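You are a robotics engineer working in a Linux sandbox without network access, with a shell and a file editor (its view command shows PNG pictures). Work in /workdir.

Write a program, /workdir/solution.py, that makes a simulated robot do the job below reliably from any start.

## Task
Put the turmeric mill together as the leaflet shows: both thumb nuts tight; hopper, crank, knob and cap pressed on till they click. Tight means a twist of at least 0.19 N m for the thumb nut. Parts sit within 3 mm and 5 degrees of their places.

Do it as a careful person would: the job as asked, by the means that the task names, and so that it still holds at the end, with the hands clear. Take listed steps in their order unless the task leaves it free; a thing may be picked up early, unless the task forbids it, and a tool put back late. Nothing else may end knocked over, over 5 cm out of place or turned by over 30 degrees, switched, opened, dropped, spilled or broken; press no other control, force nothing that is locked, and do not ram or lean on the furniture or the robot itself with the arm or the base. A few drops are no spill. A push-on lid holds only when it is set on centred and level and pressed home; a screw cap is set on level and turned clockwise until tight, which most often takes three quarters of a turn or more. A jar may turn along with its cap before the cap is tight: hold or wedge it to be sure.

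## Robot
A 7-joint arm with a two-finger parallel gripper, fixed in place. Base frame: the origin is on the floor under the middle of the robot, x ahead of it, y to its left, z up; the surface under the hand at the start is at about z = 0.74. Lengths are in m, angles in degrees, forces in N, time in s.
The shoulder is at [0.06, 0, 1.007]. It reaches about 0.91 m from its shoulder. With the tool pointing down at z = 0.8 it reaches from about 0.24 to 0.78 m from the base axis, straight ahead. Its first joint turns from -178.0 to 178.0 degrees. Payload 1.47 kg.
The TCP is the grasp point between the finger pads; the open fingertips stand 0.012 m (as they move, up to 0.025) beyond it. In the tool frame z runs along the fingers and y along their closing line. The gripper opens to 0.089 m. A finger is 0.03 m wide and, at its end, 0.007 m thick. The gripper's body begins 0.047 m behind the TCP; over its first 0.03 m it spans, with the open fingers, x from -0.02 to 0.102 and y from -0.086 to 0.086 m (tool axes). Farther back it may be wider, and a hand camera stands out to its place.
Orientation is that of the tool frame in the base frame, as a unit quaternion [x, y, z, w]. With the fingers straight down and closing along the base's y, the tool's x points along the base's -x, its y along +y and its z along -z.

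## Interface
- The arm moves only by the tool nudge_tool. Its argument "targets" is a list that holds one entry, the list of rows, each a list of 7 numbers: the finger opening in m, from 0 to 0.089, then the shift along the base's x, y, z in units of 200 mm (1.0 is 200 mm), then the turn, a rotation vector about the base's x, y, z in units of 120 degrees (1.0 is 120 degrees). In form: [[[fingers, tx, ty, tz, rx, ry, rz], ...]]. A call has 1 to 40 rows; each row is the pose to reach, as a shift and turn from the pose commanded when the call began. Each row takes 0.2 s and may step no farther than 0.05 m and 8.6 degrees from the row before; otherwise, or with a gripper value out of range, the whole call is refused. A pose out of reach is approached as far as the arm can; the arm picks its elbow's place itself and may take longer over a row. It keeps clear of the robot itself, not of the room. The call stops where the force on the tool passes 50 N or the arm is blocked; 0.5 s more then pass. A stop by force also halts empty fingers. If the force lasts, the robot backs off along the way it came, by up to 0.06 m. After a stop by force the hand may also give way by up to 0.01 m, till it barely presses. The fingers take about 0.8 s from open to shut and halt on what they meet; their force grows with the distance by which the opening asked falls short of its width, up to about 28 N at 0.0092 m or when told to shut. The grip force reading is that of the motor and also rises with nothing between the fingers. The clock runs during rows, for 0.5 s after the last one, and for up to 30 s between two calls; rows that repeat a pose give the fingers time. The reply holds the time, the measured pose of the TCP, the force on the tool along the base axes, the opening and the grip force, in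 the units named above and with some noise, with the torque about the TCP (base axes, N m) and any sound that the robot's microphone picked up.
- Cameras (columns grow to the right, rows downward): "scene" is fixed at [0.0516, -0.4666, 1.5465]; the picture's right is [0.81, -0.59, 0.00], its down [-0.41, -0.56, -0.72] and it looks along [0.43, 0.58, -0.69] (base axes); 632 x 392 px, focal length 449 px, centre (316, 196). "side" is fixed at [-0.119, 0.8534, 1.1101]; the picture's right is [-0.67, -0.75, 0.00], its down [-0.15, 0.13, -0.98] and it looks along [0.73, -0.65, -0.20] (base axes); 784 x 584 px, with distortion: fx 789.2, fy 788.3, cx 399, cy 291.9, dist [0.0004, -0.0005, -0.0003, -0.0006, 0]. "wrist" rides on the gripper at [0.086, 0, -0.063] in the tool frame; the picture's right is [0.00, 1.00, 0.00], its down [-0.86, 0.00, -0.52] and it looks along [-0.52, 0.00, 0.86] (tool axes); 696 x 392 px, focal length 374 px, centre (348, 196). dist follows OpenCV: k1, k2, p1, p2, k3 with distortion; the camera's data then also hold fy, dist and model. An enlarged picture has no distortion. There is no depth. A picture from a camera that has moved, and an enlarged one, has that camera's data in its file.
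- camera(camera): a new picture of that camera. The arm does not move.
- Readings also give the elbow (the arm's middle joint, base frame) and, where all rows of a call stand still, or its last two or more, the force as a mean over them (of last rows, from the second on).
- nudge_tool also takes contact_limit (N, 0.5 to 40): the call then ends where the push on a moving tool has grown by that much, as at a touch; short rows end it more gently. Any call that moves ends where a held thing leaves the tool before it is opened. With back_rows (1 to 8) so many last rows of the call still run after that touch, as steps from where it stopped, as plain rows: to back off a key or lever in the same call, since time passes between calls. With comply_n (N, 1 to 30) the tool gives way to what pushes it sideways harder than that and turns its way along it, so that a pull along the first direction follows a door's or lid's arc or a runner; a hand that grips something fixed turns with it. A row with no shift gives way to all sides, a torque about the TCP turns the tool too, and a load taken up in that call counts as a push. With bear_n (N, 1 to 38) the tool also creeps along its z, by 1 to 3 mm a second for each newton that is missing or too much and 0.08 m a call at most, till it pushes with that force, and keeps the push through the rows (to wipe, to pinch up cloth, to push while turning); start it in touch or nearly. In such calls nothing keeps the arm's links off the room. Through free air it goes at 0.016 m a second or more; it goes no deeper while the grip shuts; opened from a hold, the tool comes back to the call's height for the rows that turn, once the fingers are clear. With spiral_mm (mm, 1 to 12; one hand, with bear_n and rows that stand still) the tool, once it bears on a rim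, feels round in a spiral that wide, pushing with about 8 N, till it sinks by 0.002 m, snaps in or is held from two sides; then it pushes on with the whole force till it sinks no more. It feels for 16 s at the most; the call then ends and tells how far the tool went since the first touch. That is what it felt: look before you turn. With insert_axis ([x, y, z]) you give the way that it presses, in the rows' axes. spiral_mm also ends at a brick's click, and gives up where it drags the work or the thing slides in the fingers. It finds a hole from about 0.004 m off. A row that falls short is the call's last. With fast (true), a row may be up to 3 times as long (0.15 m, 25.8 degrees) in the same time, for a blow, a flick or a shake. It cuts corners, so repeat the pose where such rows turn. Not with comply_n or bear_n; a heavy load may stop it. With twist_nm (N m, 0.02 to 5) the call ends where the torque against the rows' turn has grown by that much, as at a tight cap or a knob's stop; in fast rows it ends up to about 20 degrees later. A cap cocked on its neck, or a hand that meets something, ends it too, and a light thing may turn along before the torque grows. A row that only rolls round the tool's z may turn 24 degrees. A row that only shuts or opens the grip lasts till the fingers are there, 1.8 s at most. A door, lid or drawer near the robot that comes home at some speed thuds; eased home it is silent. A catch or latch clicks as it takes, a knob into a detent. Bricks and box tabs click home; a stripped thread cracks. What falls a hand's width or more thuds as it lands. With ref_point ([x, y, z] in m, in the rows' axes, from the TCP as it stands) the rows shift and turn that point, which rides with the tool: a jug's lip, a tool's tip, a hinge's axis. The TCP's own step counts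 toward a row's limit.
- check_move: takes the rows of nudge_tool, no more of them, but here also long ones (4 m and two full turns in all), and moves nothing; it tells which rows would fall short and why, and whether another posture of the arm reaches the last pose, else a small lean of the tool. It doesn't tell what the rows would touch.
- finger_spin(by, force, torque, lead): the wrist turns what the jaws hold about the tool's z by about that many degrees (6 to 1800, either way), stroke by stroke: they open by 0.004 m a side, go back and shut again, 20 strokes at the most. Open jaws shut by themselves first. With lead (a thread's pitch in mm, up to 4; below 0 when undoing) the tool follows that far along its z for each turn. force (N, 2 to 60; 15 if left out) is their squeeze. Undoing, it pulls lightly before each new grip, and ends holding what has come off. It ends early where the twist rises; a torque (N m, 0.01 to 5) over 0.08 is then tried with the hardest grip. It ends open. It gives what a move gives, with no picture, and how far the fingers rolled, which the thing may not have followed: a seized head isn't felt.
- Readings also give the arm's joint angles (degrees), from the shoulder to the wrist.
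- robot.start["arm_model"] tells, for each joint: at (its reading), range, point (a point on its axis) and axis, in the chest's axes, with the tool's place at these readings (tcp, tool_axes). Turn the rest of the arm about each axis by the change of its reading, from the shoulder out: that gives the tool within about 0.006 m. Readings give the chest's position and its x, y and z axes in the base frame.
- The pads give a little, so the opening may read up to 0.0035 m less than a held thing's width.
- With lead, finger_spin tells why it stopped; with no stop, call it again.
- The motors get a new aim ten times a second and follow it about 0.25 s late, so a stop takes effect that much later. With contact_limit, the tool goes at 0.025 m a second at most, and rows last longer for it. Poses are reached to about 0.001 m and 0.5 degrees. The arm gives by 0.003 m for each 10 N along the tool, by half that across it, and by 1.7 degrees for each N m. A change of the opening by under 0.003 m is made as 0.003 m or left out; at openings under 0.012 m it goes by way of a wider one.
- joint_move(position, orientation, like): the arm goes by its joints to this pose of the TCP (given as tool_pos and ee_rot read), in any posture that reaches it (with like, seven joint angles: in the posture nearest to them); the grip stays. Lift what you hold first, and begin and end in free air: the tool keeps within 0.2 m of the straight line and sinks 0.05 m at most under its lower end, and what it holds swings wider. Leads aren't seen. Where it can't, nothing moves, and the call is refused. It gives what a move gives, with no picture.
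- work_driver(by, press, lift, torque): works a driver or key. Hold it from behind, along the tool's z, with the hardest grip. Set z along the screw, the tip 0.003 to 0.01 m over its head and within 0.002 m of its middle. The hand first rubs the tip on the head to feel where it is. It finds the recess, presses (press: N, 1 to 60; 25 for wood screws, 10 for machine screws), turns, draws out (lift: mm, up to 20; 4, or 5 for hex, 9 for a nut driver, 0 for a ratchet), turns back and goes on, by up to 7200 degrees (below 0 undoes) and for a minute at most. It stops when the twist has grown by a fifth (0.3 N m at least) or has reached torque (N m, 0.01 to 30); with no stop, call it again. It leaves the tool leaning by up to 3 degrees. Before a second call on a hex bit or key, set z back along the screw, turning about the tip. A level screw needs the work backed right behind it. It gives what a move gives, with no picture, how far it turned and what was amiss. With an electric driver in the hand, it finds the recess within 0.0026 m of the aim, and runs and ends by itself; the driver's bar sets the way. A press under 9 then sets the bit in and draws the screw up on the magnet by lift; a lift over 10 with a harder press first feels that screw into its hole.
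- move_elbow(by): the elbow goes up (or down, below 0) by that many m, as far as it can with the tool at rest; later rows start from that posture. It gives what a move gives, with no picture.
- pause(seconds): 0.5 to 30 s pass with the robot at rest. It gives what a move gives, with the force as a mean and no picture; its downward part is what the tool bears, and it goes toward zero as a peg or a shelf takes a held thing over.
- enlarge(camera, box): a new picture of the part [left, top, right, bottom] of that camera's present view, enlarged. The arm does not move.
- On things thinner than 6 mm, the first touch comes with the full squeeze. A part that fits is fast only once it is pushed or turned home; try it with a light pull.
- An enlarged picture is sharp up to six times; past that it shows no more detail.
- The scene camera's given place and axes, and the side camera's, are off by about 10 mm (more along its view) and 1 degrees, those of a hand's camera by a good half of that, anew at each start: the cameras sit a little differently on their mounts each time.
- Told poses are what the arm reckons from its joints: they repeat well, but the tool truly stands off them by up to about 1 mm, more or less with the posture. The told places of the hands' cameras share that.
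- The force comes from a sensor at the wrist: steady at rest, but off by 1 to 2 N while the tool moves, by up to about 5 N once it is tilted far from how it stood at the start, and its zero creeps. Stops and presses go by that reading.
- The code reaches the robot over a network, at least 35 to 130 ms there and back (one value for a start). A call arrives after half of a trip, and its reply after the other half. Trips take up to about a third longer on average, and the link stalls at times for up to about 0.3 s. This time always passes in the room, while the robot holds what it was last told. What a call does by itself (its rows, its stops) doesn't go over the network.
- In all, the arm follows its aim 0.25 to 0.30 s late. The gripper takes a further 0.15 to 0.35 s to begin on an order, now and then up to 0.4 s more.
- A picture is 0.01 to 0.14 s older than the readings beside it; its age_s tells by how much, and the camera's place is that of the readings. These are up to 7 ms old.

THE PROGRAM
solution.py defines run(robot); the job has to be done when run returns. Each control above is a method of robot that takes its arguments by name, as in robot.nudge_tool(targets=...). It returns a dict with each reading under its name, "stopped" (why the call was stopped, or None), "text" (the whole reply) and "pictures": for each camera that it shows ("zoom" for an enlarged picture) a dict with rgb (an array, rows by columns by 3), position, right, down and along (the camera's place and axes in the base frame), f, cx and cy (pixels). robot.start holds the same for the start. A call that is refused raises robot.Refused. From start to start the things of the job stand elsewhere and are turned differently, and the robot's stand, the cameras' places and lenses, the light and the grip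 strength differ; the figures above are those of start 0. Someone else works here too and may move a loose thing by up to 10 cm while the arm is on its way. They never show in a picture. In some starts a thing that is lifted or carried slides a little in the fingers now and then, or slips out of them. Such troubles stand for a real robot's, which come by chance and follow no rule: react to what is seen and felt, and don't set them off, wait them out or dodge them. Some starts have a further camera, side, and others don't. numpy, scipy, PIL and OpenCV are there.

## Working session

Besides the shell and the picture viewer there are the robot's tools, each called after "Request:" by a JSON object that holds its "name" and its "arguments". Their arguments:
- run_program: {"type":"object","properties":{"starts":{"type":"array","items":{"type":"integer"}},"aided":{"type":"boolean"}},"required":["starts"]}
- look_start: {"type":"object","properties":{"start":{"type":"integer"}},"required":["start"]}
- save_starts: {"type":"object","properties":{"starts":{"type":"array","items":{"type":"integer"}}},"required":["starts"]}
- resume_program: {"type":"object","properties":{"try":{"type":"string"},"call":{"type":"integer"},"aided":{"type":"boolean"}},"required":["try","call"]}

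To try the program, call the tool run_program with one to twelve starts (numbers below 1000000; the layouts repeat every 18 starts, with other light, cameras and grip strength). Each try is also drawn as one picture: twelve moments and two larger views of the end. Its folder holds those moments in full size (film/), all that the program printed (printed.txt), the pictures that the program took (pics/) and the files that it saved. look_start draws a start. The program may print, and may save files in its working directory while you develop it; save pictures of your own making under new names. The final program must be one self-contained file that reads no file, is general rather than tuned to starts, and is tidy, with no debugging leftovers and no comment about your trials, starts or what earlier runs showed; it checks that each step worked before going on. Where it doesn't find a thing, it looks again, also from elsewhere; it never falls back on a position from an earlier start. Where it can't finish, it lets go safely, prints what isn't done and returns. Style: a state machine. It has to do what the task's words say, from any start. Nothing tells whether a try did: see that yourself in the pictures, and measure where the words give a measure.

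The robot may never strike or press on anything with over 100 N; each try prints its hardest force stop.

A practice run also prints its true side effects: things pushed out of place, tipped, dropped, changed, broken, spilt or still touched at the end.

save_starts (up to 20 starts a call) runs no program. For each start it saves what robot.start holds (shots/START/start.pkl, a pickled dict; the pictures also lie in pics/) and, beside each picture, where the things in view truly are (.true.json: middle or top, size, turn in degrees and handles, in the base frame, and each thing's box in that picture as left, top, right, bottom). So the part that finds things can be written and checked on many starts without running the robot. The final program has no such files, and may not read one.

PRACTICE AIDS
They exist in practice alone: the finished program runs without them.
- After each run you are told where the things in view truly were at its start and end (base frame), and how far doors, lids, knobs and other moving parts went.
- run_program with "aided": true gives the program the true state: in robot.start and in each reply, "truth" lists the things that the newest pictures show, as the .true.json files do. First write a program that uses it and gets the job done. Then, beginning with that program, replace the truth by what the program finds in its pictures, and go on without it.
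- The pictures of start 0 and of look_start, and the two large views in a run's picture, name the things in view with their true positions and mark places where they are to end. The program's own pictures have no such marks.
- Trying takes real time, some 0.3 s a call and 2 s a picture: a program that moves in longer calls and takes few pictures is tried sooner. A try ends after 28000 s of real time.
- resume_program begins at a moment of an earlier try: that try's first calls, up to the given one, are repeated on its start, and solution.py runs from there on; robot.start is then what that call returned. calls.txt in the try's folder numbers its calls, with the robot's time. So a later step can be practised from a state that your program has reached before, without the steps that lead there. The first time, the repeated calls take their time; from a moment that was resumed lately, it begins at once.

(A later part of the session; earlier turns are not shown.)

Request:
{"name": "run_program", "arguments": {"starts": [70,71,72,73,74,75,76,77,78,79,80,81]}}

```text
start 70: the program ran to its end; ended at 1055 s after 519 calls; force stops 0; side effects: none; picture: runs/047_start70/film.png
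truly, at the start (base frame, m): catch scoop middle [0.631, 0.24, 0.757], turned 22.0 degrees; six-sided ring burr middle [0.433, 0.081, 0.757], turned -32.0 degrees; mill spindle middle [0.74, 0.285, 0.808], turned -84.0 degrees; brass spacer middle [0.53, 0.308, 0.746], turned 39.0 degrees; cone burr middle [0.701, 0.089, 0.753], turned -105.0 degrees; feed auger middle [0.471, -0.01, 0.75], turned -122.0 degrees; bearing bridge middle [0.532, -0.246, 0.745], turned -53.0 degrees; flanged bush middle [0.494, -0.081, 0.749], turned -18.0 degrees; fineness ring middle [0.759, -0.245, 0.745], turned -171.0 degrees; brass hopper middle [0.741, 0.005, 0.762], turned 129.0 degrees; thumb nut middle [0.408, -0.239, 0.747], turned -66.0 degrees; thumb nut middle [0.811, -0.283, 0.747], turned -3.0 degrees; mill crank middle [0.724, -0.463, 0.752], turned 13.0 degrees; crank knob middle [0.631, -0.125, 0.753], turned -59.0 degrees; red spindle cap middle [0.72, -0.141, 0.747], turned -135.0 degrees
truly, at the end (base frame, m): catch scoop middle [0.597, 0.024, 0.767], turned -90.0 degrees; six-sided ring burr middle [0.618, 0.025, 0.819], turned 30.0 degrees; mill spindle middle [0.618, 0.025, 0.861], turned -24.0 degrees; brass spacer middle [0.618, 0.025, 0.814], turned 117.0 degrees; cone burr middle [0.618, 0.025, 0.833], turned -2.0 degrees; feed auger middle [0.618, 0.025, 0.857], turned -70.0 degrees; bearing bridge middle [0.618, 0.025, 0.879], turned 90.0 degrees; flanged bush middle [0.618, 0.025, 0.884], turned 90.0 degrees; fineness ring middle [0.618, 0.024, 0.898], turned -64.0 degrees; brass hopper middle [0.618, 0.025, 0.842], turned -140.0 degrees; thumb nut middle [0.618, 0.075, 0.891], turned 32.0 degrees; thumb nut middle [0.618, -0.025, 0.891], turned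 -94.0 degrees; mill crank middle [0.618, -0.007, 0.916], turned -90.0 degrees; crank knob middle [0.618, -0.042, 0.931], turned -150.0 degrees; red spindle cap middle [0.618, 0.024, 0.924], turned -30.0 degrees
The mill is put together.

start 71: the program ran to its end; ended at 1013 s after 487 calls; force stops 0; side effects: none; picture: runs/047_start71/film.png
truly, at the start (base frame, m): catch scoop middle [0.705, 0.108, 0.757], turned -77.0 degrees; six-sided ring burr middle [0.578, 0.162, 0.757], turned 31.0 degrees; mill spindle middle [0.548, 0.327, 0.808], turned -111.0 degrees; brass spacer middle [0.388, 0.167, 0.746], turned 10.0 degrees; cone burr middle [0.648, 0.206, 0.753], turned 137.0 degrees; feed auger middle [0.497, 0.059, 0.75], turned 131.0 degrees; bearing bridge middle [0.58, -0.251, 0.745], turned -10.0 degrees; flanged bush middle [0.646, -0.374, 0.749], turned 10.0 degrees; fineness ring middle [0.68, -0.158, 0.745], turned -106.0 degrees; brass hopper middle [0.799, -0.087, 0.762], turned -180.0 degrees; thumb nut middle [0.503, 0.142, 0.747], turned 86.0 degrees; thumb nut middle [0.552, -0.063, 0.747], turned 22.0 degrees; mill crank middle [0.771, 0.011, 0.752], turned 41.0 degrees; crank knob middle [0.457, -0.217, 0.753], turned 134.0 degrees; red spindle cap middle [0.605, -0.083, 0.747], turned 83.0 degrees; spindle holder middle [0.548, 0.327, 0.755], turned -111.0 degrees
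truly, at the end (base frame, m): catch scoop middle [0.598, 0.025, 0.767], turned -90.0 degrees; six-sided ring burr middle [0.618, 0.025, 0.819], turned 90.0 degrees; mill spindle middle [0.618, 0.024, 0.861], turned -49.0 degrees; brass spacer middle [0.618, 0.025, 0.814], turned 67.0 degrees; cone burr middle [0.618, 0.025, 0.833], turned -160.0 degrees; feed auger middle [0.618, 0.024, 0.857], turned -129.0 degrees; bearing bridge middle [0.618, 0.025, 0.879], turned 90.0 degrees; flanged bush middle [0.618, 0.024, 0.884], turned 135.0 degrees; fineness ring middle [0.618, 0.024, 0.898], turned 3.0 degrees; brass hopper middle [0.618, 0.025, 0.842], turned -91.0 degrees; thumb nut middle [0.618, 0.075, 0.891], turned 139.0 degrees; thumb nut middle [0.618, -0.025, 0.891], turned -89.0 degrees; mill crank middle [0.618, -0.008, 0.916], turned -91.0 degrees; crank knob middle [0.617, -0.043, 0.931], turned 60.0 degrees; red spindle cap middle [0.618, 0.023, 0.924], turned 52.0 degrees
The mill is put together.

start 72: the program ran to its end; ended at 1155 s after 550 calls; force stops 0; side effects: none; picture: runs/047_start72/film.png
truly, at the start (base frame, m): catch scoop middle [0.491, 0.313, 0.757], turned 116.0 degrees; six-sided ring burr middle [0.75, 0.221, 0.757], turned 54.0 degrees; mill spindle middle [0.64, 0.37, 0.808], turned -66.0 degrees; brass spacer middle [0.593, 0.512, 0.746], turned -42.0 degrees; cone burr middle [0.622, 0.242, 0.753], turned 93.0 degrees; feed auger middle [0.483, 0.004, 0.75], turned 173.0 degrees; bearing bridge middle [0.388, -0.062, 0.745], turned 84.0 degrees; flanged bush middle [0.431, -0.23, 0.749], turned 44.0 degrees; fineness ring middle [0.58, -0.215, 0.745], turned 170.0 degrees; brass hopper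 middle [0.799, 0.068, 0.762], turned 54.0 degrees; thumb nut middle [0.707, 0.135, 0.747], turned -96.0 degrees; thumb nut middle [0.569, -0.069, 0.747], turned 69.0 degrees; mill crank middle [0.496, 0.154, 0.752], turned -82.0 degrees; crank knob middle [0.553, 0.019, 0.753], turned -95.0 degrees; red spindle cap middle [0.714, -0.131, 0.747], turned 6.0 degrees
truly, at the end (base frame, m): catch scoop middle [0.597, 0.124, 0.767], turned -90.0 degrees; six-sided ring burr middle [0.618, 0.125, 0.819], turned 90.0 degrees; mill spindle middle [0.618, 0.124, 0.861], turned -7.0 degrees; brass spacer middle [0.618, 0.125, 0.814], turned 6.0 degrees; cone burr middle [0.618, 0.125, 0.833], turned -102.0 degrees; feed auger middle [0.618, 0.124, 0.857], turned -100.0 degrees; bearing bridge middle [0.618, 0.124, 0.879], turned -90.0 degrees; flanged bush middle [0.618, 0.124, 0.884], turned 155.0 degrees; fineness ring middle [0.618, 0.124, 0.898], turned -69.0 degrees; brass hopper middle [0.618, 0.125, 0.842], turned 142.0 degrees; thumb nut middle [0.618, 0.075, 0.891], turned -40.0 degrees; thumb nut middle [0.618, 0.175, 0.891], turned 149.0 degrees; mill crank middle [0.618, 0.092, 0.916], turned -90.0 degrees; crank knob middle [0.617, 0.057, 0.931], turned -12.0 degrees; red spindle cap middle [0.618, 0.123, 0.924], turned 111.0 degrees
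The mill is put together.

start 73: the program ran to its end; ended at 1113 s after 537 calls; force stops 0; side effects: none; picture: runs/047_start73/film.png
truly, at the start (base frame, m): catch scoop middle [0.43, 0.236, 0.757], turned -81.0 degrees; six-sided ring burr middle [0.526, 0.561, 0.757], turned 14.0 degrees; mill spindle middle [0.68, 0.337, 0.808], turned -74.0 degrees; brass spacer middle [0.537, 0.423, 0.746], turned -18.0 degrees; cone burr middle [0.684, 0.451, 0.753], turned 15.0 degrees; feed auger middle [0.48, 0.407, 0.75], turned -21.0 degrees; bearing bridge middle [0.719, 0.175, 0.745], turned -110.0 degrees; flanged bush middle [0.52, 0.139, 0.749], turned 36.0 degrees; fineness ring middle [0.387, 0.101, 0.745], turned 87.0 degrees; brass hopper middle [0.56, -0.188, 0.762], turned -81.0 degrees; thumb nut middle [0.735, -0.077, 0.747], turned 2.0 degrees; thumb nut middle [0.763, -0.263, 0.747], turned -156.0 degrees; mill crank middle [0.526, -0.089, 0.752], turned 159.0 degrees; crank knob middle [0.438, -0.166, 0.753], turned 24.0 degrees; red spindle cap middle [0.735, -0.031, 0.747], turned -173.0 degrees; lemon scent wick middle [0.538, -0.4, 0.758], turned -90.0 degrees
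truly, at the end (base frame, m): catch scoop middle [0.598, 0.125, 0.767], turned -90.0 degrees; six-sided ring burr middle [0.618, 0.125, 0.819], turned 30.0 degrees; mill spindle middle [0.618, 0.125, 0.861], turned -16.0 degrees; brass spacer middle [0.618, 0.125, 0.814], turned 32.0 degrees; cone burr middle [0.618, 0.125, 0.833], turned 55.0 degrees; feed auger middle [0.618, 0.125, 0.857], turned 18.0 degrees; bearing bridge middle [0.618, 0.125, 0.879], turned -90.0 degrees; flanged bush middle [0.618, 0.125, 0.884], turned 111.0 degrees; fineness ring middle [0.618, 0.124, 0.898], turned 157.0 degrees; brass hopper middle [0.618, 0.125, 0.842], turned 24.0 degrees; thumb nut middle [0.618, 0.175, 0.891], turned 163.0 degrees; thumb nut middle [0.618, 0.075, 0.891], turned -144.0 degrees; mill crank middle [0.618, 0.092, 0.916], turned -90.0 degrees; crank knob middle [0.618, 0.058, 0.931], turned -179.0 degrees; red spindle cap middle [0.618, 0.124, 0.924], turned -84.0 degrees
The mill is put together.

start 74: the program ran to its end; ended at 1110 s after 540 calls; force stops 0; side effects: none; picture: runs/047_start74/film.png
truly, at the start (base frame, m): catch scoop middle [0.71, 0.231, 0.757], turned 73.0 degrees; six-sided ring burr middle [0.592, 0.187, 0.757], turned 41.0 degrees; mill spindle middle [0.648, 0.345, 0.808], turned -90.0 degrees; brass spacer middle [0.749, 0.37, 0.746], turned 42.0 degrees; cone burr middle [0.553, 0.371, 0.753], turned 151.0 degrees; feed auger middle [0.532, 0.101, 0.75], turned 14.0 degrees; bearing bridge middle [0.554, -0.328, 0.745], turned -31.0 degrees; flanged bush middle [0.485, 0.107, 0.749], turned -61.0 degrees; fineness ring middle [0.67, -0.352, 0.745], turned 146.0 degrees; brass hopper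 middle [0.549, -0.164, 0.762], turned -10.0 degrees; thumb nut middle [0.453, -0.241, 0.747], turned -95.0 degrees; thumb nut middle [0.416, 0.033, 0.747], turned 33.0 degrees; mill crank middle [0.672, -0.06, 0.752], turned -61.0 degrees; crank knob middle [0.737, -0.212, 0.753], turned 32.0 degrees; red spindle cap middle [0.531, 0.036, 0.747], turned 0.0 degrees
truly, at the end (base frame, m): catch scoop middle [0.598, 0.075, 0.767], turned -90.0 degrees; six-sided ring burr middle [0.618, 0.075, 0.819], turned -150.0 degrees; mill spindle middle [0.618, 0.074, 0.861], turned -31.0 degrees; brass spacer middle [0.618, 0.075, 0.814], turned 119.0 degrees; cone burr middle [0.618, 0.075, 0.833], turned -161.0 degrees; feed auger middle [0.618, 0.075, 0.857], turned 22.0 degrees; bearing bridge middle [0.618, 0.075, 0.879], turned 90.0 degrees; flanged bush middle [0.619, 0.074, 0.884], turned 0.0 degrees; fineness ring middle [0.619, 0.074, 0.898], turned -92.0 degrees; brass hopper middle [0.618, 0.075, 0.842], turned 94.0 degrees; thumb nut middle [0.618, 0.125, 0.891], turned 7.0 degrees; thumb nut middle [0.618, 0.025, 0.891], turned 102.0 degrees; mill crank middle [0.618, 0.042, 0.916], turned -91.0 degrees; crank knob middle [0.618, 0.007, 0.931], turned -135.0 degrees; red spindle cap middle [0.619, 0.074, 0.924], turned 104.0 degrees
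The mill is put together.

start 75: the program ran to its end; ended at 1051 s after 504 calls; force stops 0; side effects: none; picture: runs/047_start75/film.png
truly, at the start (base frame, m): catch scoop middle [0.534, 0.09, 0.757], turned 178.0 degrees; six-sided ring burr middle [0.67, 0.091, 0.757], turned 92.0 degrees; mill spindle middle [0.561, 0.231, 0.808], turned -107.0 degrees; brass spacer middle [0.65, 0.327, 0.746], turned 138.0 degrees; cone burr middle [0.381, 0.024, 0.753], turned 98.0 degrees; feed auger middle [0.466, 0.325, 0.75], turned 126.0 degrees; bearing bridge middle [0.653, -0.267, 0.745], turned -127.0 degrees; flanged bush middle [0.452, -0.099, 0.749], turned 87.0 degrees; fineness ring middle [0.748, -0.295, 0.745], turned 40.0 degrees; brass hopper middle [0.747, -0.041, 0.762], turned 20.0 degrees; thumb nut middle [0.551, -0.357, 0.747], turned 150.0 degrees; thumb nut middle [0.566, -0.2, 0.747], turned -137.0 degrees; mill crank middle [0.837, -0.308, 0.752], turned 63.0 degrees; crank knob middle [0.52, -0.11, 0.753], turned 169.0 degrees; red spindle cap middle [0.804, -0.239, 0.747], turned -174.0 degrees; spindle holder middle [0.561, 0.231, 0.755], turned -107.0 degrees
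truly, at the end (base frame, m): catch scoop middle [0.598, -0.025, 0.767], turned -90.0 degrees; six-sided ring burr middle [0.618, -0.025, 0.819], turned -32.0 degrees; mill spindle middle [0.618, -0.026, 0.861], turned 133.0 degrees; brass spacer middle [0.618, -0.025, 0.814], turned 24.0 degrees; cone burr middle [0.618, -0.025, 0.833], turned 16.0 degrees; feed auger middle [0.618, -0.026, 0.857], turned -12.0 degrees; bearing bridge middle [0.618, -0.026, 0.879], turned 90.0 degrees; flanged bush middle [0.619, -0.026, 0.884], turned 9.0 degrees; fineness ring middle [0.619, -0.026, 0.898], turned -26.0 degrees; brass hopper middle [0.618, -0.025, 0.842], turned -68.0 degrees; thumb nut middle [0.618, 0.025, 0.891], turned -113.0 degrees; thumb nut middle [0.618, -0.075, 0.891], turned 129.0 degrees; mill crank middle [0.618, -0.058, 0.916], turned -91.0 degrees; crank knob middle [0.617, -0.093, 0.931], turned 87.0 degrees; red spindle cap middle [0.619, -0.027, 0.924], turned 110.0 degrees
The mill is put together.

start 76: the program ran to its end; ended at 1354 s after 645 calls; force stops 0; side effects: none; picture: runs/047_start76/film.png
truly, at the start (base frame, m): catch scoop middle [0.717, 0.229, 0.757], turned 151.0 degrees; six-sided ring burr middle [0.607, 0.204, 0.757], turned 146.0 degrees; mill spindle middle [0.667, 0.39, 0.808], turned -85.0 degrees; brass spacer middle [0.462, 0.244, 0.746], turned -83.0 degrees; cone burr middle [0.451, 0.297, 0.753], turned -2.0 degrees; feed auger middle [0.624, -0.041, 0.75], turned -71.0 degrees; bearing bridge middle [0.851, -0.293, 0.745], turned -47.0 degrees; flanged bush middle [0.459, -0.15, 0.749], turned 167.0 degrees; fineness ring middle [0.644, -0.128, 0.745], turned 57.0 degrees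; brass hopper middle [0.393, 0.158, 0.762], turned -131.0 degrees; thumb nut middle [0.727, 0.111, 0.747], turned 177.0 degrees; thumb nut middle [0.639, -0.339, 0.747], turned -22.0 degrees; mill crank middle [0.503, -0.072, 0.752], turned -90.0 degrees; crank knob middle [0.564, -0.036, 0.753], turned -161.0 degrees; red spindle cap middle [0.618, -0.197, 0.747], turned -65.0 degrees; lemon scent wick middle [0.538, -0.45, 0.758], turned -90.0 degrees
truly, at the end (base frame, m): catch scoop middle [0.598, 0.075, 0.767], turned -90.0 degrees; six-sided ring burr middle [0.618, 0.075, 0.819], turned 150.0 degrees; mill spindle middle [0.618, 0.075, 0.861], turned -26.0 degrees; brass spacer middle [0.618, 0.075, 0.814], turned -73.0 degrees; cone burr middle [0.618, 0.075, 0.833], turned 84.0 degrees; feed auger middle [0.618, 0.075, 0.857], turned -46.0 degrees; bearing bridge middle [0.618, 0.075, 0.879], turned 90.0 degrees; flanged bush middle [0.619, 0.074, 0.884], turned -90.0 degrees; fineness ring middle [0.619, 0.074, 0.898], turned 154.0 degrees; brass hopper middle [0.618, 0.075, 0.842], turned -70.0 degrees; thumb nut middle [0.618, 0.025, 0.891], turned 81.0 degrees; thumb nut middle [0.618, 0.125, 0.891], turned 75.0 degrees; mill crank middle [0.618, 0.042, 0.916], turned -91.0 degrees; crank knob middle [0.617, 0.008, 0.931], turned 36.0 degrees; red spindle cap middle [0.619, 0.074, 0.924], turned 38.0 degrees
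The mill is put together.

start 77: the program ran to its end; ended at 1129 s after 546 calls; force stops 0; side effects: none; picture: runs/047_start77/film.png
truly, at the start (base frame, m): catch scoop middle [0.556, 0.185, 0.757], turned 114.0 degrees; six-sided ring burr middle [0.435, 0.008, 0.757], turned 66.0 degrees; mill spindle middle [0.554, 0.32, 0.808], turned -78.0 degrees; brass spacer middle [0.694, 0.202, 0.746], turned -8.0 degrees; cone burr middle [0.705, 0.285, 0.753], turned 64.0 degrees; feed auger middle [0.702, 0.073, 0.75], turned 151.0 degrees; bearing bridge middle [0.498, -0.247, 0.745], turned 65.0 degrees; flanged bush middle [0.506, 0.061, 0.749], turned 40.0 degrees; fineness ring middle [0.625, -0.113, 0.745], turned -65.0 degrees; brass hopper middle [0.767, -0.393, 0.762], turned -8.0 degrees; thumb nut middle [0.697, 0.15, 0.747], turned 142.0 degrees; thumb nut middle [0.709, -0.006, 0.747], turned -170.0 degrees; mill crank middle [0.773, -0.003, 0.752], turned 84.0 degrees; crank knob middle [0.642, -0.347, 0.753], turned -106.0 degrees; red spindle cap middle [0.691, -0.256, 0.747], turned 122.0 degrees; lemon scent wick middle [0.538, -0.5, 0.758], turned -90.0 degrees
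truly, at the end (base frame, m): catch scoop middle [0.597, 0.025, 0.767], turned -90.0 degrees; six-sided ring burr middle [0.618, 0.025, 0.819], turned 151.0 degrees; mill spindle middle [0.618, 0.025, 0.861], turned -17.0 degrees; brass spacer middle [0.618, 0.025, 0.814], turned 15.0 degrees; cone burr middle [0.618, 0.025, 0.833], turned 98.0 degrees; feed auger middle [0.618, 0.025, 0.857], turned -117.0 degrees; bearing bridge middle [0.618, 0.026, 0.879], turned -90.0 degrees; flanged bush middle [0.618, 0.025, 0.884], turned 113.0 degrees; fineness ring middle [0.618, 0.025, 0.898], turned 23.0 degrees; brass hopper middle [0.618, 0.025, 0.842], turned 128.0 degrees; thumb nut middle [0.618, 0.075, 0.891], turned -107.0 degrees; thumb nut middle [0.618, -0.025, 0.891], turned 96.0 degrees; mill crank middle [0.618, -0.007, 0.916], turned -90.0 degrees; crank knob middle [0.618, -0.041, 0.932], turned -180.0 degrees; red spindle cap middle [0.618, 0.025, 0.924], turned -133.0 degrees
The mill is put together.

start 78: the program ran to its end; ended at 570 s after 301 calls; force stops 0; side effects: none; picture: runs/047_start78/film.png
truly, at the start (base frame, m): catch scoop middle [0.456, 0.073, 0.757], turned 59.0 degrees; six-sided ring burr middle [0.629, 0.327, 0.757], turned -42.0 degrees; mill spindle middle [0.644, 0.194, 0.808], turned -97.0 degrees; brass spacer middle [0.703, 0.277, 0.746], turned -159.0 degrees; cone burr middle [0.574, 0.432, 0.753], turned -135.0 degrees; feed auger middle [0.728, 0.164, 0.75], turned -99.0 degrees; bearing bridge middle [0.517, -0.065, 0.745], turned -81.0 degrees; flanged bush middle [0.707, -0.147, 0.749], turned -80.0 degrees; fineness ring middle [0.683, -0.437, 0.745], turned -76.0 degrees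; brass hopper middle [0.881, -0.098, 0.762], turned -23.0 degrees; thumb nut middle [0.769, -0.238, 0.747], turned 152.0 degrees; thumb nut middle [0.893, -0.223, 0.747], turned 53.0 degrees; mill crank middle [0.633, -0.145, 0.752], turned 81.0 degrees; crank knob middle [0.709, -0.32, 0.753], turned -29.0 degrees; red spindle cap middle [0.429, -0.164, 0.747], turned -123.0 degrees; spindle holder middle [0.644, 0.194, 0.755], turned -97.0 degrees
truly, at the end (base frame, m): catch scoop middle [0.647, 0.025, 0.767], turned -90.0 degrees; six-sided ring burr middle [0.668, 0.025, 0.819], turned -30.0 degrees; mill spindle middle [0.669, 0.025, 0.861], turned -22.0 degrees; brass spacer middle [0.668, 0.025, 0.814], turned -102.0 degrees; cone burr middle [0.668, 0.025, 0.833], turned -84.0 degrees; feed auger middle [0.773, 0.098, 0.75], turned -37.0 degrees; bearing bridge middle [0.521, -0.099, 0.745], turned -90.0 degrees; flanged bush middle [0.707, -0.147, 0.749], turned -80.0 degrees; fineness ring middle [0.683, -0.437, 0.745], turned -76.0 degrees; brass hopper middle [0.881, -0.098, 0.762], turned -23.0 degrees; thumb nut middle [0.769, -0.238, 0.747], turned 152.0 degrees; thumb nut middle [0.893, -0.223, 0.747], turned 53.0 degrees; mill crank middle [0.633, -0.145, 0.752], turned 81.0 degrees; crank knob middle [0.709, -0.32, 0.753], turned -29.0 degrees; red spindle cap middle [0.429, -0.164, 0.747], turned -123.0 degrees; spindle holder middle [0.644, 0.194, 0.755], turned -97.0 degrees
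Stopped: there is no way to take the auger. Not done: auger, hopper, bridge, bush, thumb nut, thumb nut, fineness ring, crank, cap, knob.

start 79: the program ran to its end; ended at 1016 s after 478 calls; force stops 0; side effects: none; picture: runs/047_start79/film.png
truly, at the start (base frame, m): catch scoop middle [0.445, 0.01, 0.757], turned 115.0 degrees; six-sided ring burr middle [0.606, -0.061, 0.757], turned 78.0 degrees; mill spindle middle [0.572, 0.381, 0.808], turned -72.0 degrees; brass spacer middle [0.31, 0.258, 0.746], turned 126.0 degrees; cone burr middle [0.465, 0.298, 0.753], turned -156.0 degrees; feed auger middle [0.595, 0.554, 0.75], turned 166.0 degrees; bearing bridge middle [0.671, 0.242, 0.745], turned 96.0 degrees; flanged bush middle [0.712, -0.231, 0.749], turned 87.0 degrees; fineness ring middle [0.568, -0.252, 0.745], turned -66.0 degrees; brass hopper middle [0.556, -0.163, 0.762], turned 111.0 degrees; thumb nut middle [0.415, 0.228, 0.747], turned -5.0 degrees; thumb nut middle [0.544, -0.312, 0.747], turned 5.0 degrees; mill crank middle [0.437, -0.333, 0.752], turned -55.0 degrees; crank knob middle [0.42, -0.092, 0.753], turned -47.0 degrees; red spindle cap middle [0.887, -0.127, 0.747], turned 109.0 degrees; lemon scent wick middle [0.538, -0.45, 0.758], turned -90.0 degrees
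truly, at the end (base frame, m): catch scoop middle [0.598, 0.075, 0.767], turned -90.0 degrees; six-sided ring burr middle [0.618, 0.075, 0.819], turned 90.0 degrees; mill spindle middle [0.618, 0.074, 0.861], turned -11.0 degrees; brass spacer middle [0.618, 0.075, 0.814], turned 168.0 degrees; cone burr middle [0.618, 0.075, 0.833], turned -107.0 degrees; feed auger middle [0.618, 0.075, 0.857], turned -153.0 degrees; bearing bridge middle [0.618, 0.074, 0.879], turned 90.0 degrees; flanged bush middle [0.618, 0.074, 0.884], turned -175.0 degrees; fineness ring middle [0.618, 0.074, 0.898], turned 46.0 degrees; brass hopper middle [0.618, 0.075, 0.842], turned -145.0 degrees; thumb nut middle [0.618, 0.025, 0.891], turned 35.0 degrees; thumb nut middle [0.618, 0.125, 0.891], turned 98.0 degrees; mill crank middle [0.618, 0.042, 0.916], turned -91.0 degrees; crank knob middle [0.617, 0.007, 0.931], turned 43.0 degrees; red spindle cap middle [0.619, 0.073, 0.924], turned -163.0 degrees
The mill is put together.

start 80: the program ran to its end; ended at 1017 s after 475 calls; force stops 0; side effects: none; picture: runs/047_start80/film.png
truly, at the start (base frame, m): catch scoop middle [0.493, 0.454, 0.757], turned -28.0 degrees; six-sided ring burr middle [0.693, 0.475, 0.757], turned 171.0 degrees; mill spindle middle [0.527, 0.319, 0.808], turned -121.0 degrees; brass spacer middle [0.438, 0.327, 0.746], turned 101.0 degrees; cone burr middle [0.481, 0.136, 0.753], turned -134.0 degrees; feed auger middle [0.378, 0.206, 0.75], turned 58.0 degrees; bearing bridge middle [0.353, -0.281, 0.745], turned -133.0 degrees; flanged bush middle [0.525, -0.257, 0.749], turned -84.0 degrees; fineness ring middle [0.496, -0.01, 0.745], turned -175.0 degrees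; brass hopper middle [0.698, -0.184, 0.762], turned -169.0 degrees; thumb nut middle [0.643, -0.072, 0.747], turned -172.0 degrees; thumb nut middle [0.705, 0.147, 0.747], turned 124.0 degrees; mill crank middle [0.457, 0.072, 0.752], turned 14.0 degrees; crank knob middle [0.376, -0.089, 0.753], turned 61.0 degrees; red spindle cap middle [0.517, -0.108, 0.747], turned -161.0 degrees; spindle holder middle [0.527, 0.319, 0.755], turned -121.0 degrees
truly, at the end (base frame, m): catch scoop middle [0.598, 0.075, 0.767], turned -90.0 degrees; six-sided ring burr middle [0.618, 0.075, 0.819], turned -150.0 degrees; mill spindle middle [0.618, 0.074, 0.861], turned -62.0 degrees; brass spacer middle [0.618, 0.075, 0.814], turned -155.0 degrees; cone burr middle [0.618, 0.075, 0.833], turned -73.0 degrees; feed auger middle [0.618, 0.075, 0.857], turned 112.0 degrees; bearing bridge middle [0.618, 0.075, 0.879], turned 90.0 degrees; flanged bush middle [0.618, 0.074, 0.884], turned 45.0 degrees; fineness ring middle [0.618, 0.074, 0.898], turned -60.0 degrees; brass hopper middle [0.618, 0.075, 0.842], turned -64.0 degrees; thumb nut middle [0.618, 0.125, 0.891], turned -104.0 degrees; thumb nut middle [0.618, 0.025, 0.891], turned 149.0 degrees; mill crank middle [0.618, 0.042, 0.916], turned -90.0 degrees; crank knob middle [0.618, 0.007, 0.931], turned -166.0 degrees; red spindle cap middle [0.618, 0.074, 0.924], turned -58.0 degrees
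The mill is put together.

start 81: the program ran to its end; ended at 1145 s after 529 calls; force stops 0; side effects: none; picture: runs/047_start81/film.png
truly, at the start (base frame, m): catch scoop middle [0.531, 0.39, 0.757], turned 42.0 degrees; six-sided ring burr middle [0.579, 0.568, 0.757], turned 111.0 degrees; mill spindle middle [0.691, 0.378, 0.808], turned -63.0 degrees; brass spacer middle [0.494, 0.296, 0.746], turned 11.0 degrees; cone burr middle [0.486, 0.209, 0.753], turned 86.0 degrees; feed auger middle [0.67, 0.172, 0.75], turned 172.0 degrees; bearing bridge middle [0.759, -0.136, 0.745], turned -100.0 degrees; flanged bush middle [0.554, -0.127, 0.749], turned 70.0 degrees; fineness ring middle [0.391, 0.073, 0.745], turned 73.0 degrees; brass hopper middle [0.724, -0.323, 0.762], turned -177.0 degrees; thumb nut middle [0.707, 0.093, 0.747], turned -123.0 degrees; thumb nut middle [0.657, -0.147, 0.747], turned 94.0 degrees; mill crank middle [0.484, 0.109, 0.752], turned 137.0 degrees; crank knob middle [0.599, -0.348, 0.753], turned -11.0 degrees; red spindle cap middle [0.575, -0.277, 0.747], turned 39.0 degrees
truly, at the end (base frame, m): catch scoop middle [0.598, 0.075, 0.767], turned -90.0 degrees; six-sided ring burr middle [0.618, 0.075, 0.819], turned 151.0 degrees; mill spindle middle [0.619, 0.074, 0.861], turned -4.0 degrees; brass spacer middle [0.618, 0.075, 0.814], turned 52.0 degrees; cone burr middle [0.618, 0.075, 0.833], turned 154.0 degrees; feed auger middle [0.619, 0.075, 0.857], turned -144.0 degrees; bearing bridge middle [0.618, 0.075, 0.879], turned 90.0 degrees; flanged bush middle [0.619, 0.074, 0.884], turned -180.0 degrees; fineness ring middle [0.619, 0.074, 0.898], turned 154.0 degrees; brass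 hopper middle [0.618, 0.075, 0.842], turned -58.0 degrees; thumb nut middle [0.618, 0.125, 0.891], turned -88.0 degrees; thumb nut middle [0.618, 0.025, 0.891], turned 180.0 degrees; mill crank middle [0.619, 0.042, 0.916], turned -91.0 degrees; crank knob middle [0.618, 0.007, 0.931], turned -180.0 degrees; red spindle cap middle [0.619, 0.074, 0.924], turned 160.0 degrees
The mill is put together.
```

```bash
cd /workdir && ls runs/047_start78 && cat runs/047_start78/printed.txt && tail -30 runs/047_start78/calls.txt && ls runs/047_start78/pics | tail -20
```

```text
calls.txt
film
film.png
pics
printed.txt
solution.py
Stopped: there is no way to take the auger. Not done: auger, hopper, bridge, bush, thumb nut, thumb nut, fineness ring, crank, cap, knob.
272 493.3 s joint_move
273 496.5 s nudge_tool
274 496.6 s enlarge
275 507.1 s nudge_tool
276 508.1 s nudge_tool
277 510.1 s joint_move
278 511.1 s nudge_tool
279 511.1 s camera
280 514.0 s nudge_tool
281 515.8 s joint_move
282 517.2 s nudge_tool
283 517.2 s enlarge
284 521.0 s nudge_tool
285 523.6 s joint_move
286 527.1 s nudge_tool
287 527.1 s enlarge
288 538.0 s nudge_tool
289 539.0 s nudge_tool
290 541.1 s joint_move
291 542.1 s nudge_tool
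292 542.2 s camera
293 545.0 s nudge_tool
294 546.8 s joint_move
295 548.2 s nudge_tool
296 548.3 s enlarge
297 552.8 s nudge_tool
298 555.5 s joint_move
299 558.9 s nudge_tool
300 558.9 s enlarge
301 570.1 s nudge_tool
301_zoom.json
301_zoom.png
307_wrist.json
307_wrist.png
311_zoom.json
311_zoom.png
315_zoom.json
315_zoom.png
321_wrist.json
321_wrist.png
325_zoom.json
325_zoom.png
329_zoom.json
329_zoom.png
335_wrist.json
335_wrist.png
339_zoom.json
339_zoom.png
343_zoom.json
343_zoom.png
```

View /workdir/runs/047_start78/film.png

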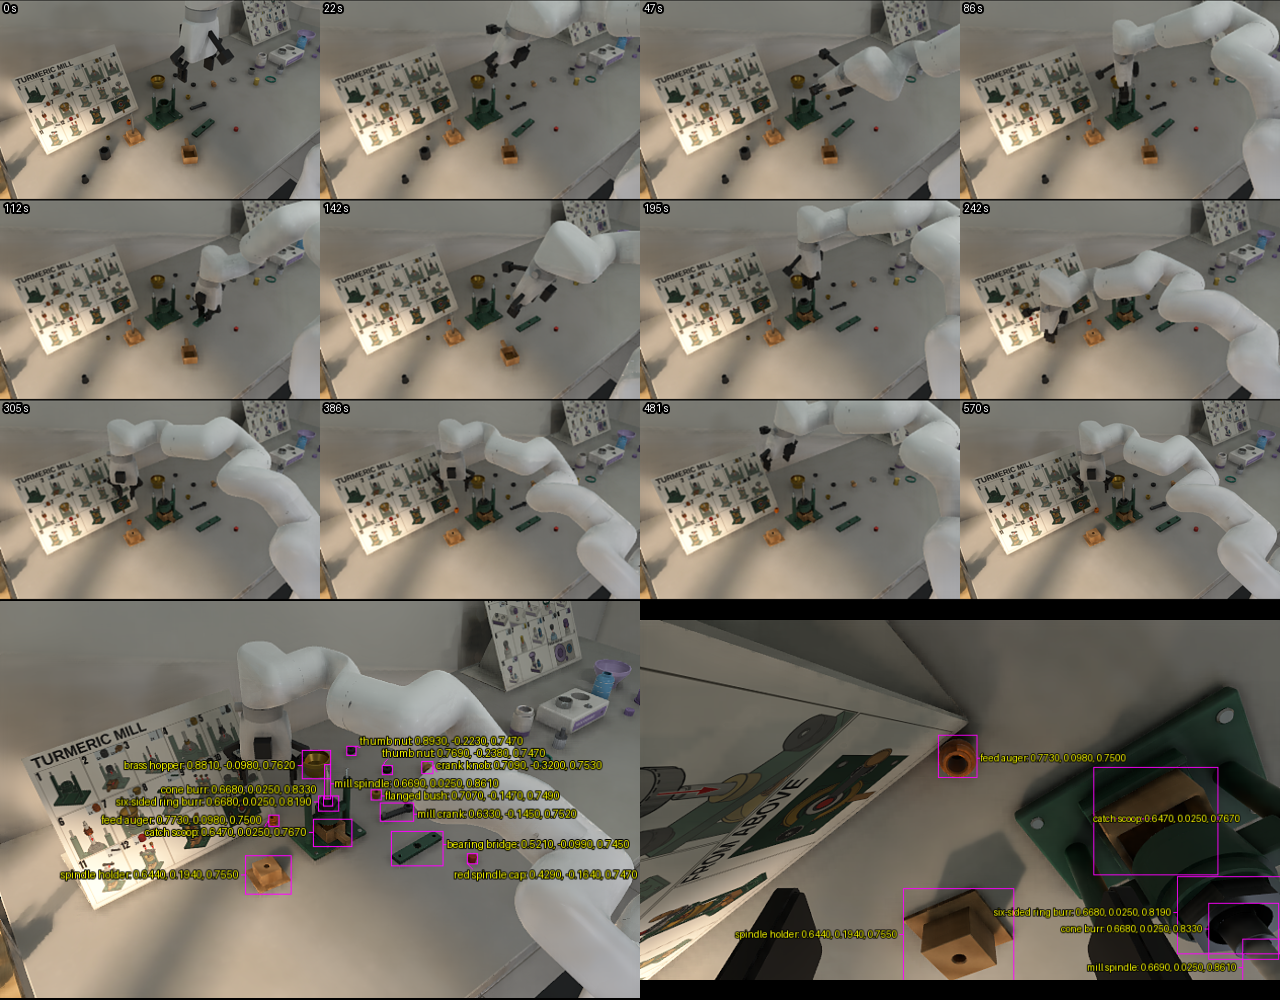

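```bash
cd /workdir && cat runs/047_start78/calls.txt | sed -n 120,215p | tr '\n' ';' ; echo; ls runs/047_start78/pics | grep png | tr '\n' ' '; cat dev/mont.py
```

```text
120 202.6 s joint_move;121 204.0 s nudge_tool;122 204.0 s camera;123 205.2 s enlarge;124 206.1 s nudge_tool;125 209.0 s nudge_tool;126 210.4 s nudge_tool;127 212.1 s nudge_tool;128 217.4 s nudge_tool;129 217.4 s camera;130 217.7 s camera;131 218.7 s nudge_tool;132 223.3 s nudge_tool;133 224.7 s nudge_tool;134 225.9 s nudge_tool;135 227.0 s nudge_tool;136 228.0 s joint_move;137 229.2 s nudge_tool;138 229.2 s enlarge;139 230.9 s nudge_tool;140 232.0 s nudge_tool;141 233.8 s joint_move;142 236.0 s nudge_tool;143 236.1 s camera;144 237.9 s nudge_tool;145 239.2 s joint_move;146 240.2 s nudge_tool;147 240.3 s camera;148 240.8 s enlarge;149 241.8 s nudge_tool;150 243.4 s nudge_tool;151 245.0 s nudge_tool;152 246.4 s nudge_tool;153 254.1 s nudge_tool;154 254.2 s enlarge;155 254.2 s camera;156 254.3 s enlarge;157 255.7 s nudge_tool;158 260.1 s nudge_tool;159 261.5 s nudge_tool;160 263.1 s nudge_tool;161 264.2 s nudge_tool;162 265.1 s joint_move;163 266.3 s nudge_tool;164 266.4 s enlarge;165 268.0 s nudge_tool;166 270.8 s joint_move;167 272.6 s nudge_tool;168 272.7 s camera;169 273.2 s enlarge;170 274.1 s nudge_tool;171 275.7 s nudge_tool;172 277.1 s nudge_tool;173 278.5 s nudge_tool;174 285.6 s nudge_tool;175 285.7 s enlarge;176 285.8 s camera;177 285.9 s enlarge;178 287.3 s nudge_tool;179 292.3 s nudge_tool;180 293.7 s nudge_tool;181 295.3 s nudge_tool;182 296.3 s nudge_tool;183 297.4 s joint_move;184 298.4 s nudge_tool;185 298.5 s enlarge;186 300.6 s nudge_tool;187 304.7 s joint_move;188 306.3 s nudge_tool;189 306.4 s camera;190 307.1 s enlarge;191 308.1 s nudge_tool;192 310.1 s nudge_tool;193 311.7 s nudge_tool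;194 313.1 s nudge_tool;195 319.2 s nudge_tool;196 320.8 s nudge_tool;197 322.1 s nudge_tool;198 324.1 s nudge_tool;199 326.4 s joint_move;200 327.4 s nudge_tool;201 327.4 s camera;202 330.3 s nudge_tool;203 332.3 s joint_move;204 333.7 s nudge_tool;205 333.7 s enlarge;206 337.7 s nudge_tool;207 340.3 s joint_move;208 343.5 s nudge_tool;209 343.5 s enlarge;210 354.1 s nudge_tool;211 355.1 s nudge_tool;212 357.1 s joint_move;213 358.1 s nudge_tool;214 358.1 s camera;215 361.1 s nudge_tool;
000_scene.png 000_side.png 000_wrist.png 005_wrist.png 008_wrist.png 012_wrist.png 015_wrist.png 019_wrist.png 023_wrist.png 027_wrist.png 031_wrist.png 034_wrist.png 038_wrist.png 041_wrist.png 045_wrist.png 050_wrist.png 051_zoom.png 060_zoom.png 061_wrist.png 070_zoom.png 077_wrist.png 078_wrist.png 085_wrist.png 095_wrist.png 096_wrist.png 108_wrist.png 112_zoom.png 116_zoom.png 121_wrist.png 122_wrist.png 129_wrist.png 130_wrist.png 142_zoom.png 147_wrist.png 148_zoom.png 156_wrist.png 157_wrist.png 166_zoom.png 171_wrist.png 175_wrist.png 176_zoom.png 183_zoom.png 184_wrist.png 185_zoom.png 194_zoom.png 199_wrist.png 200_zoom.png 207_zoom.png 208_wrist.png 209_zoom.png 217_zoom.png 222_wrist.png 223_zoom.png 235_wrist.png 239_zoom.png 244_zoom.png 249_wrist.png 254_zoom.png 258_zoom.png 264_wrist.png 268_zoom.png 273_zoom.png 278_wrist.png 282_zoom.png 287_zoom.png 292_wrist.png 297_zoom.png 301_zoom.png 307_wrist.png 311_zoom.png 315_zoom.png 321_wrist.png 325_zoom.png 329_zoom.png 335_wrist.png 339_zoom.png 343_zoom.png import sys
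from PIL import Image, ImageDraw
# usage: mont.py out cols scale crop(0/1) files...
out,cols,sc,crop=sys.argv[1],int(sys.argv[2]),float(sys.argv[3]),int(sys.argv[4]); fs=sys.argv[5:]
ims=[]
for f in fs:
    im=Image.open(f).convert('RGB')
    if crop: w,h=im.size; im=im.crop(((w-h)//2,0,(w+h)//2,h))
    im=im.resize((int(im.width*sc),int(im.height*sc)),Image.LANCZOS); ImageDraw.Draw(im).text((3,3),f.split('/')[-1][:-4],fill=(255,255,0)); ims.append(im)
W=max(i.width for i in ims);H=max(i.height for i in ims)
M=Image.new('RGB',(W*cols,H*((len(ims)+cols-1)//cols)))
for k,im in enumerate(ims): M.paste(im,((k%cols)*W,(k//cols)*H))
M.save(out)
```

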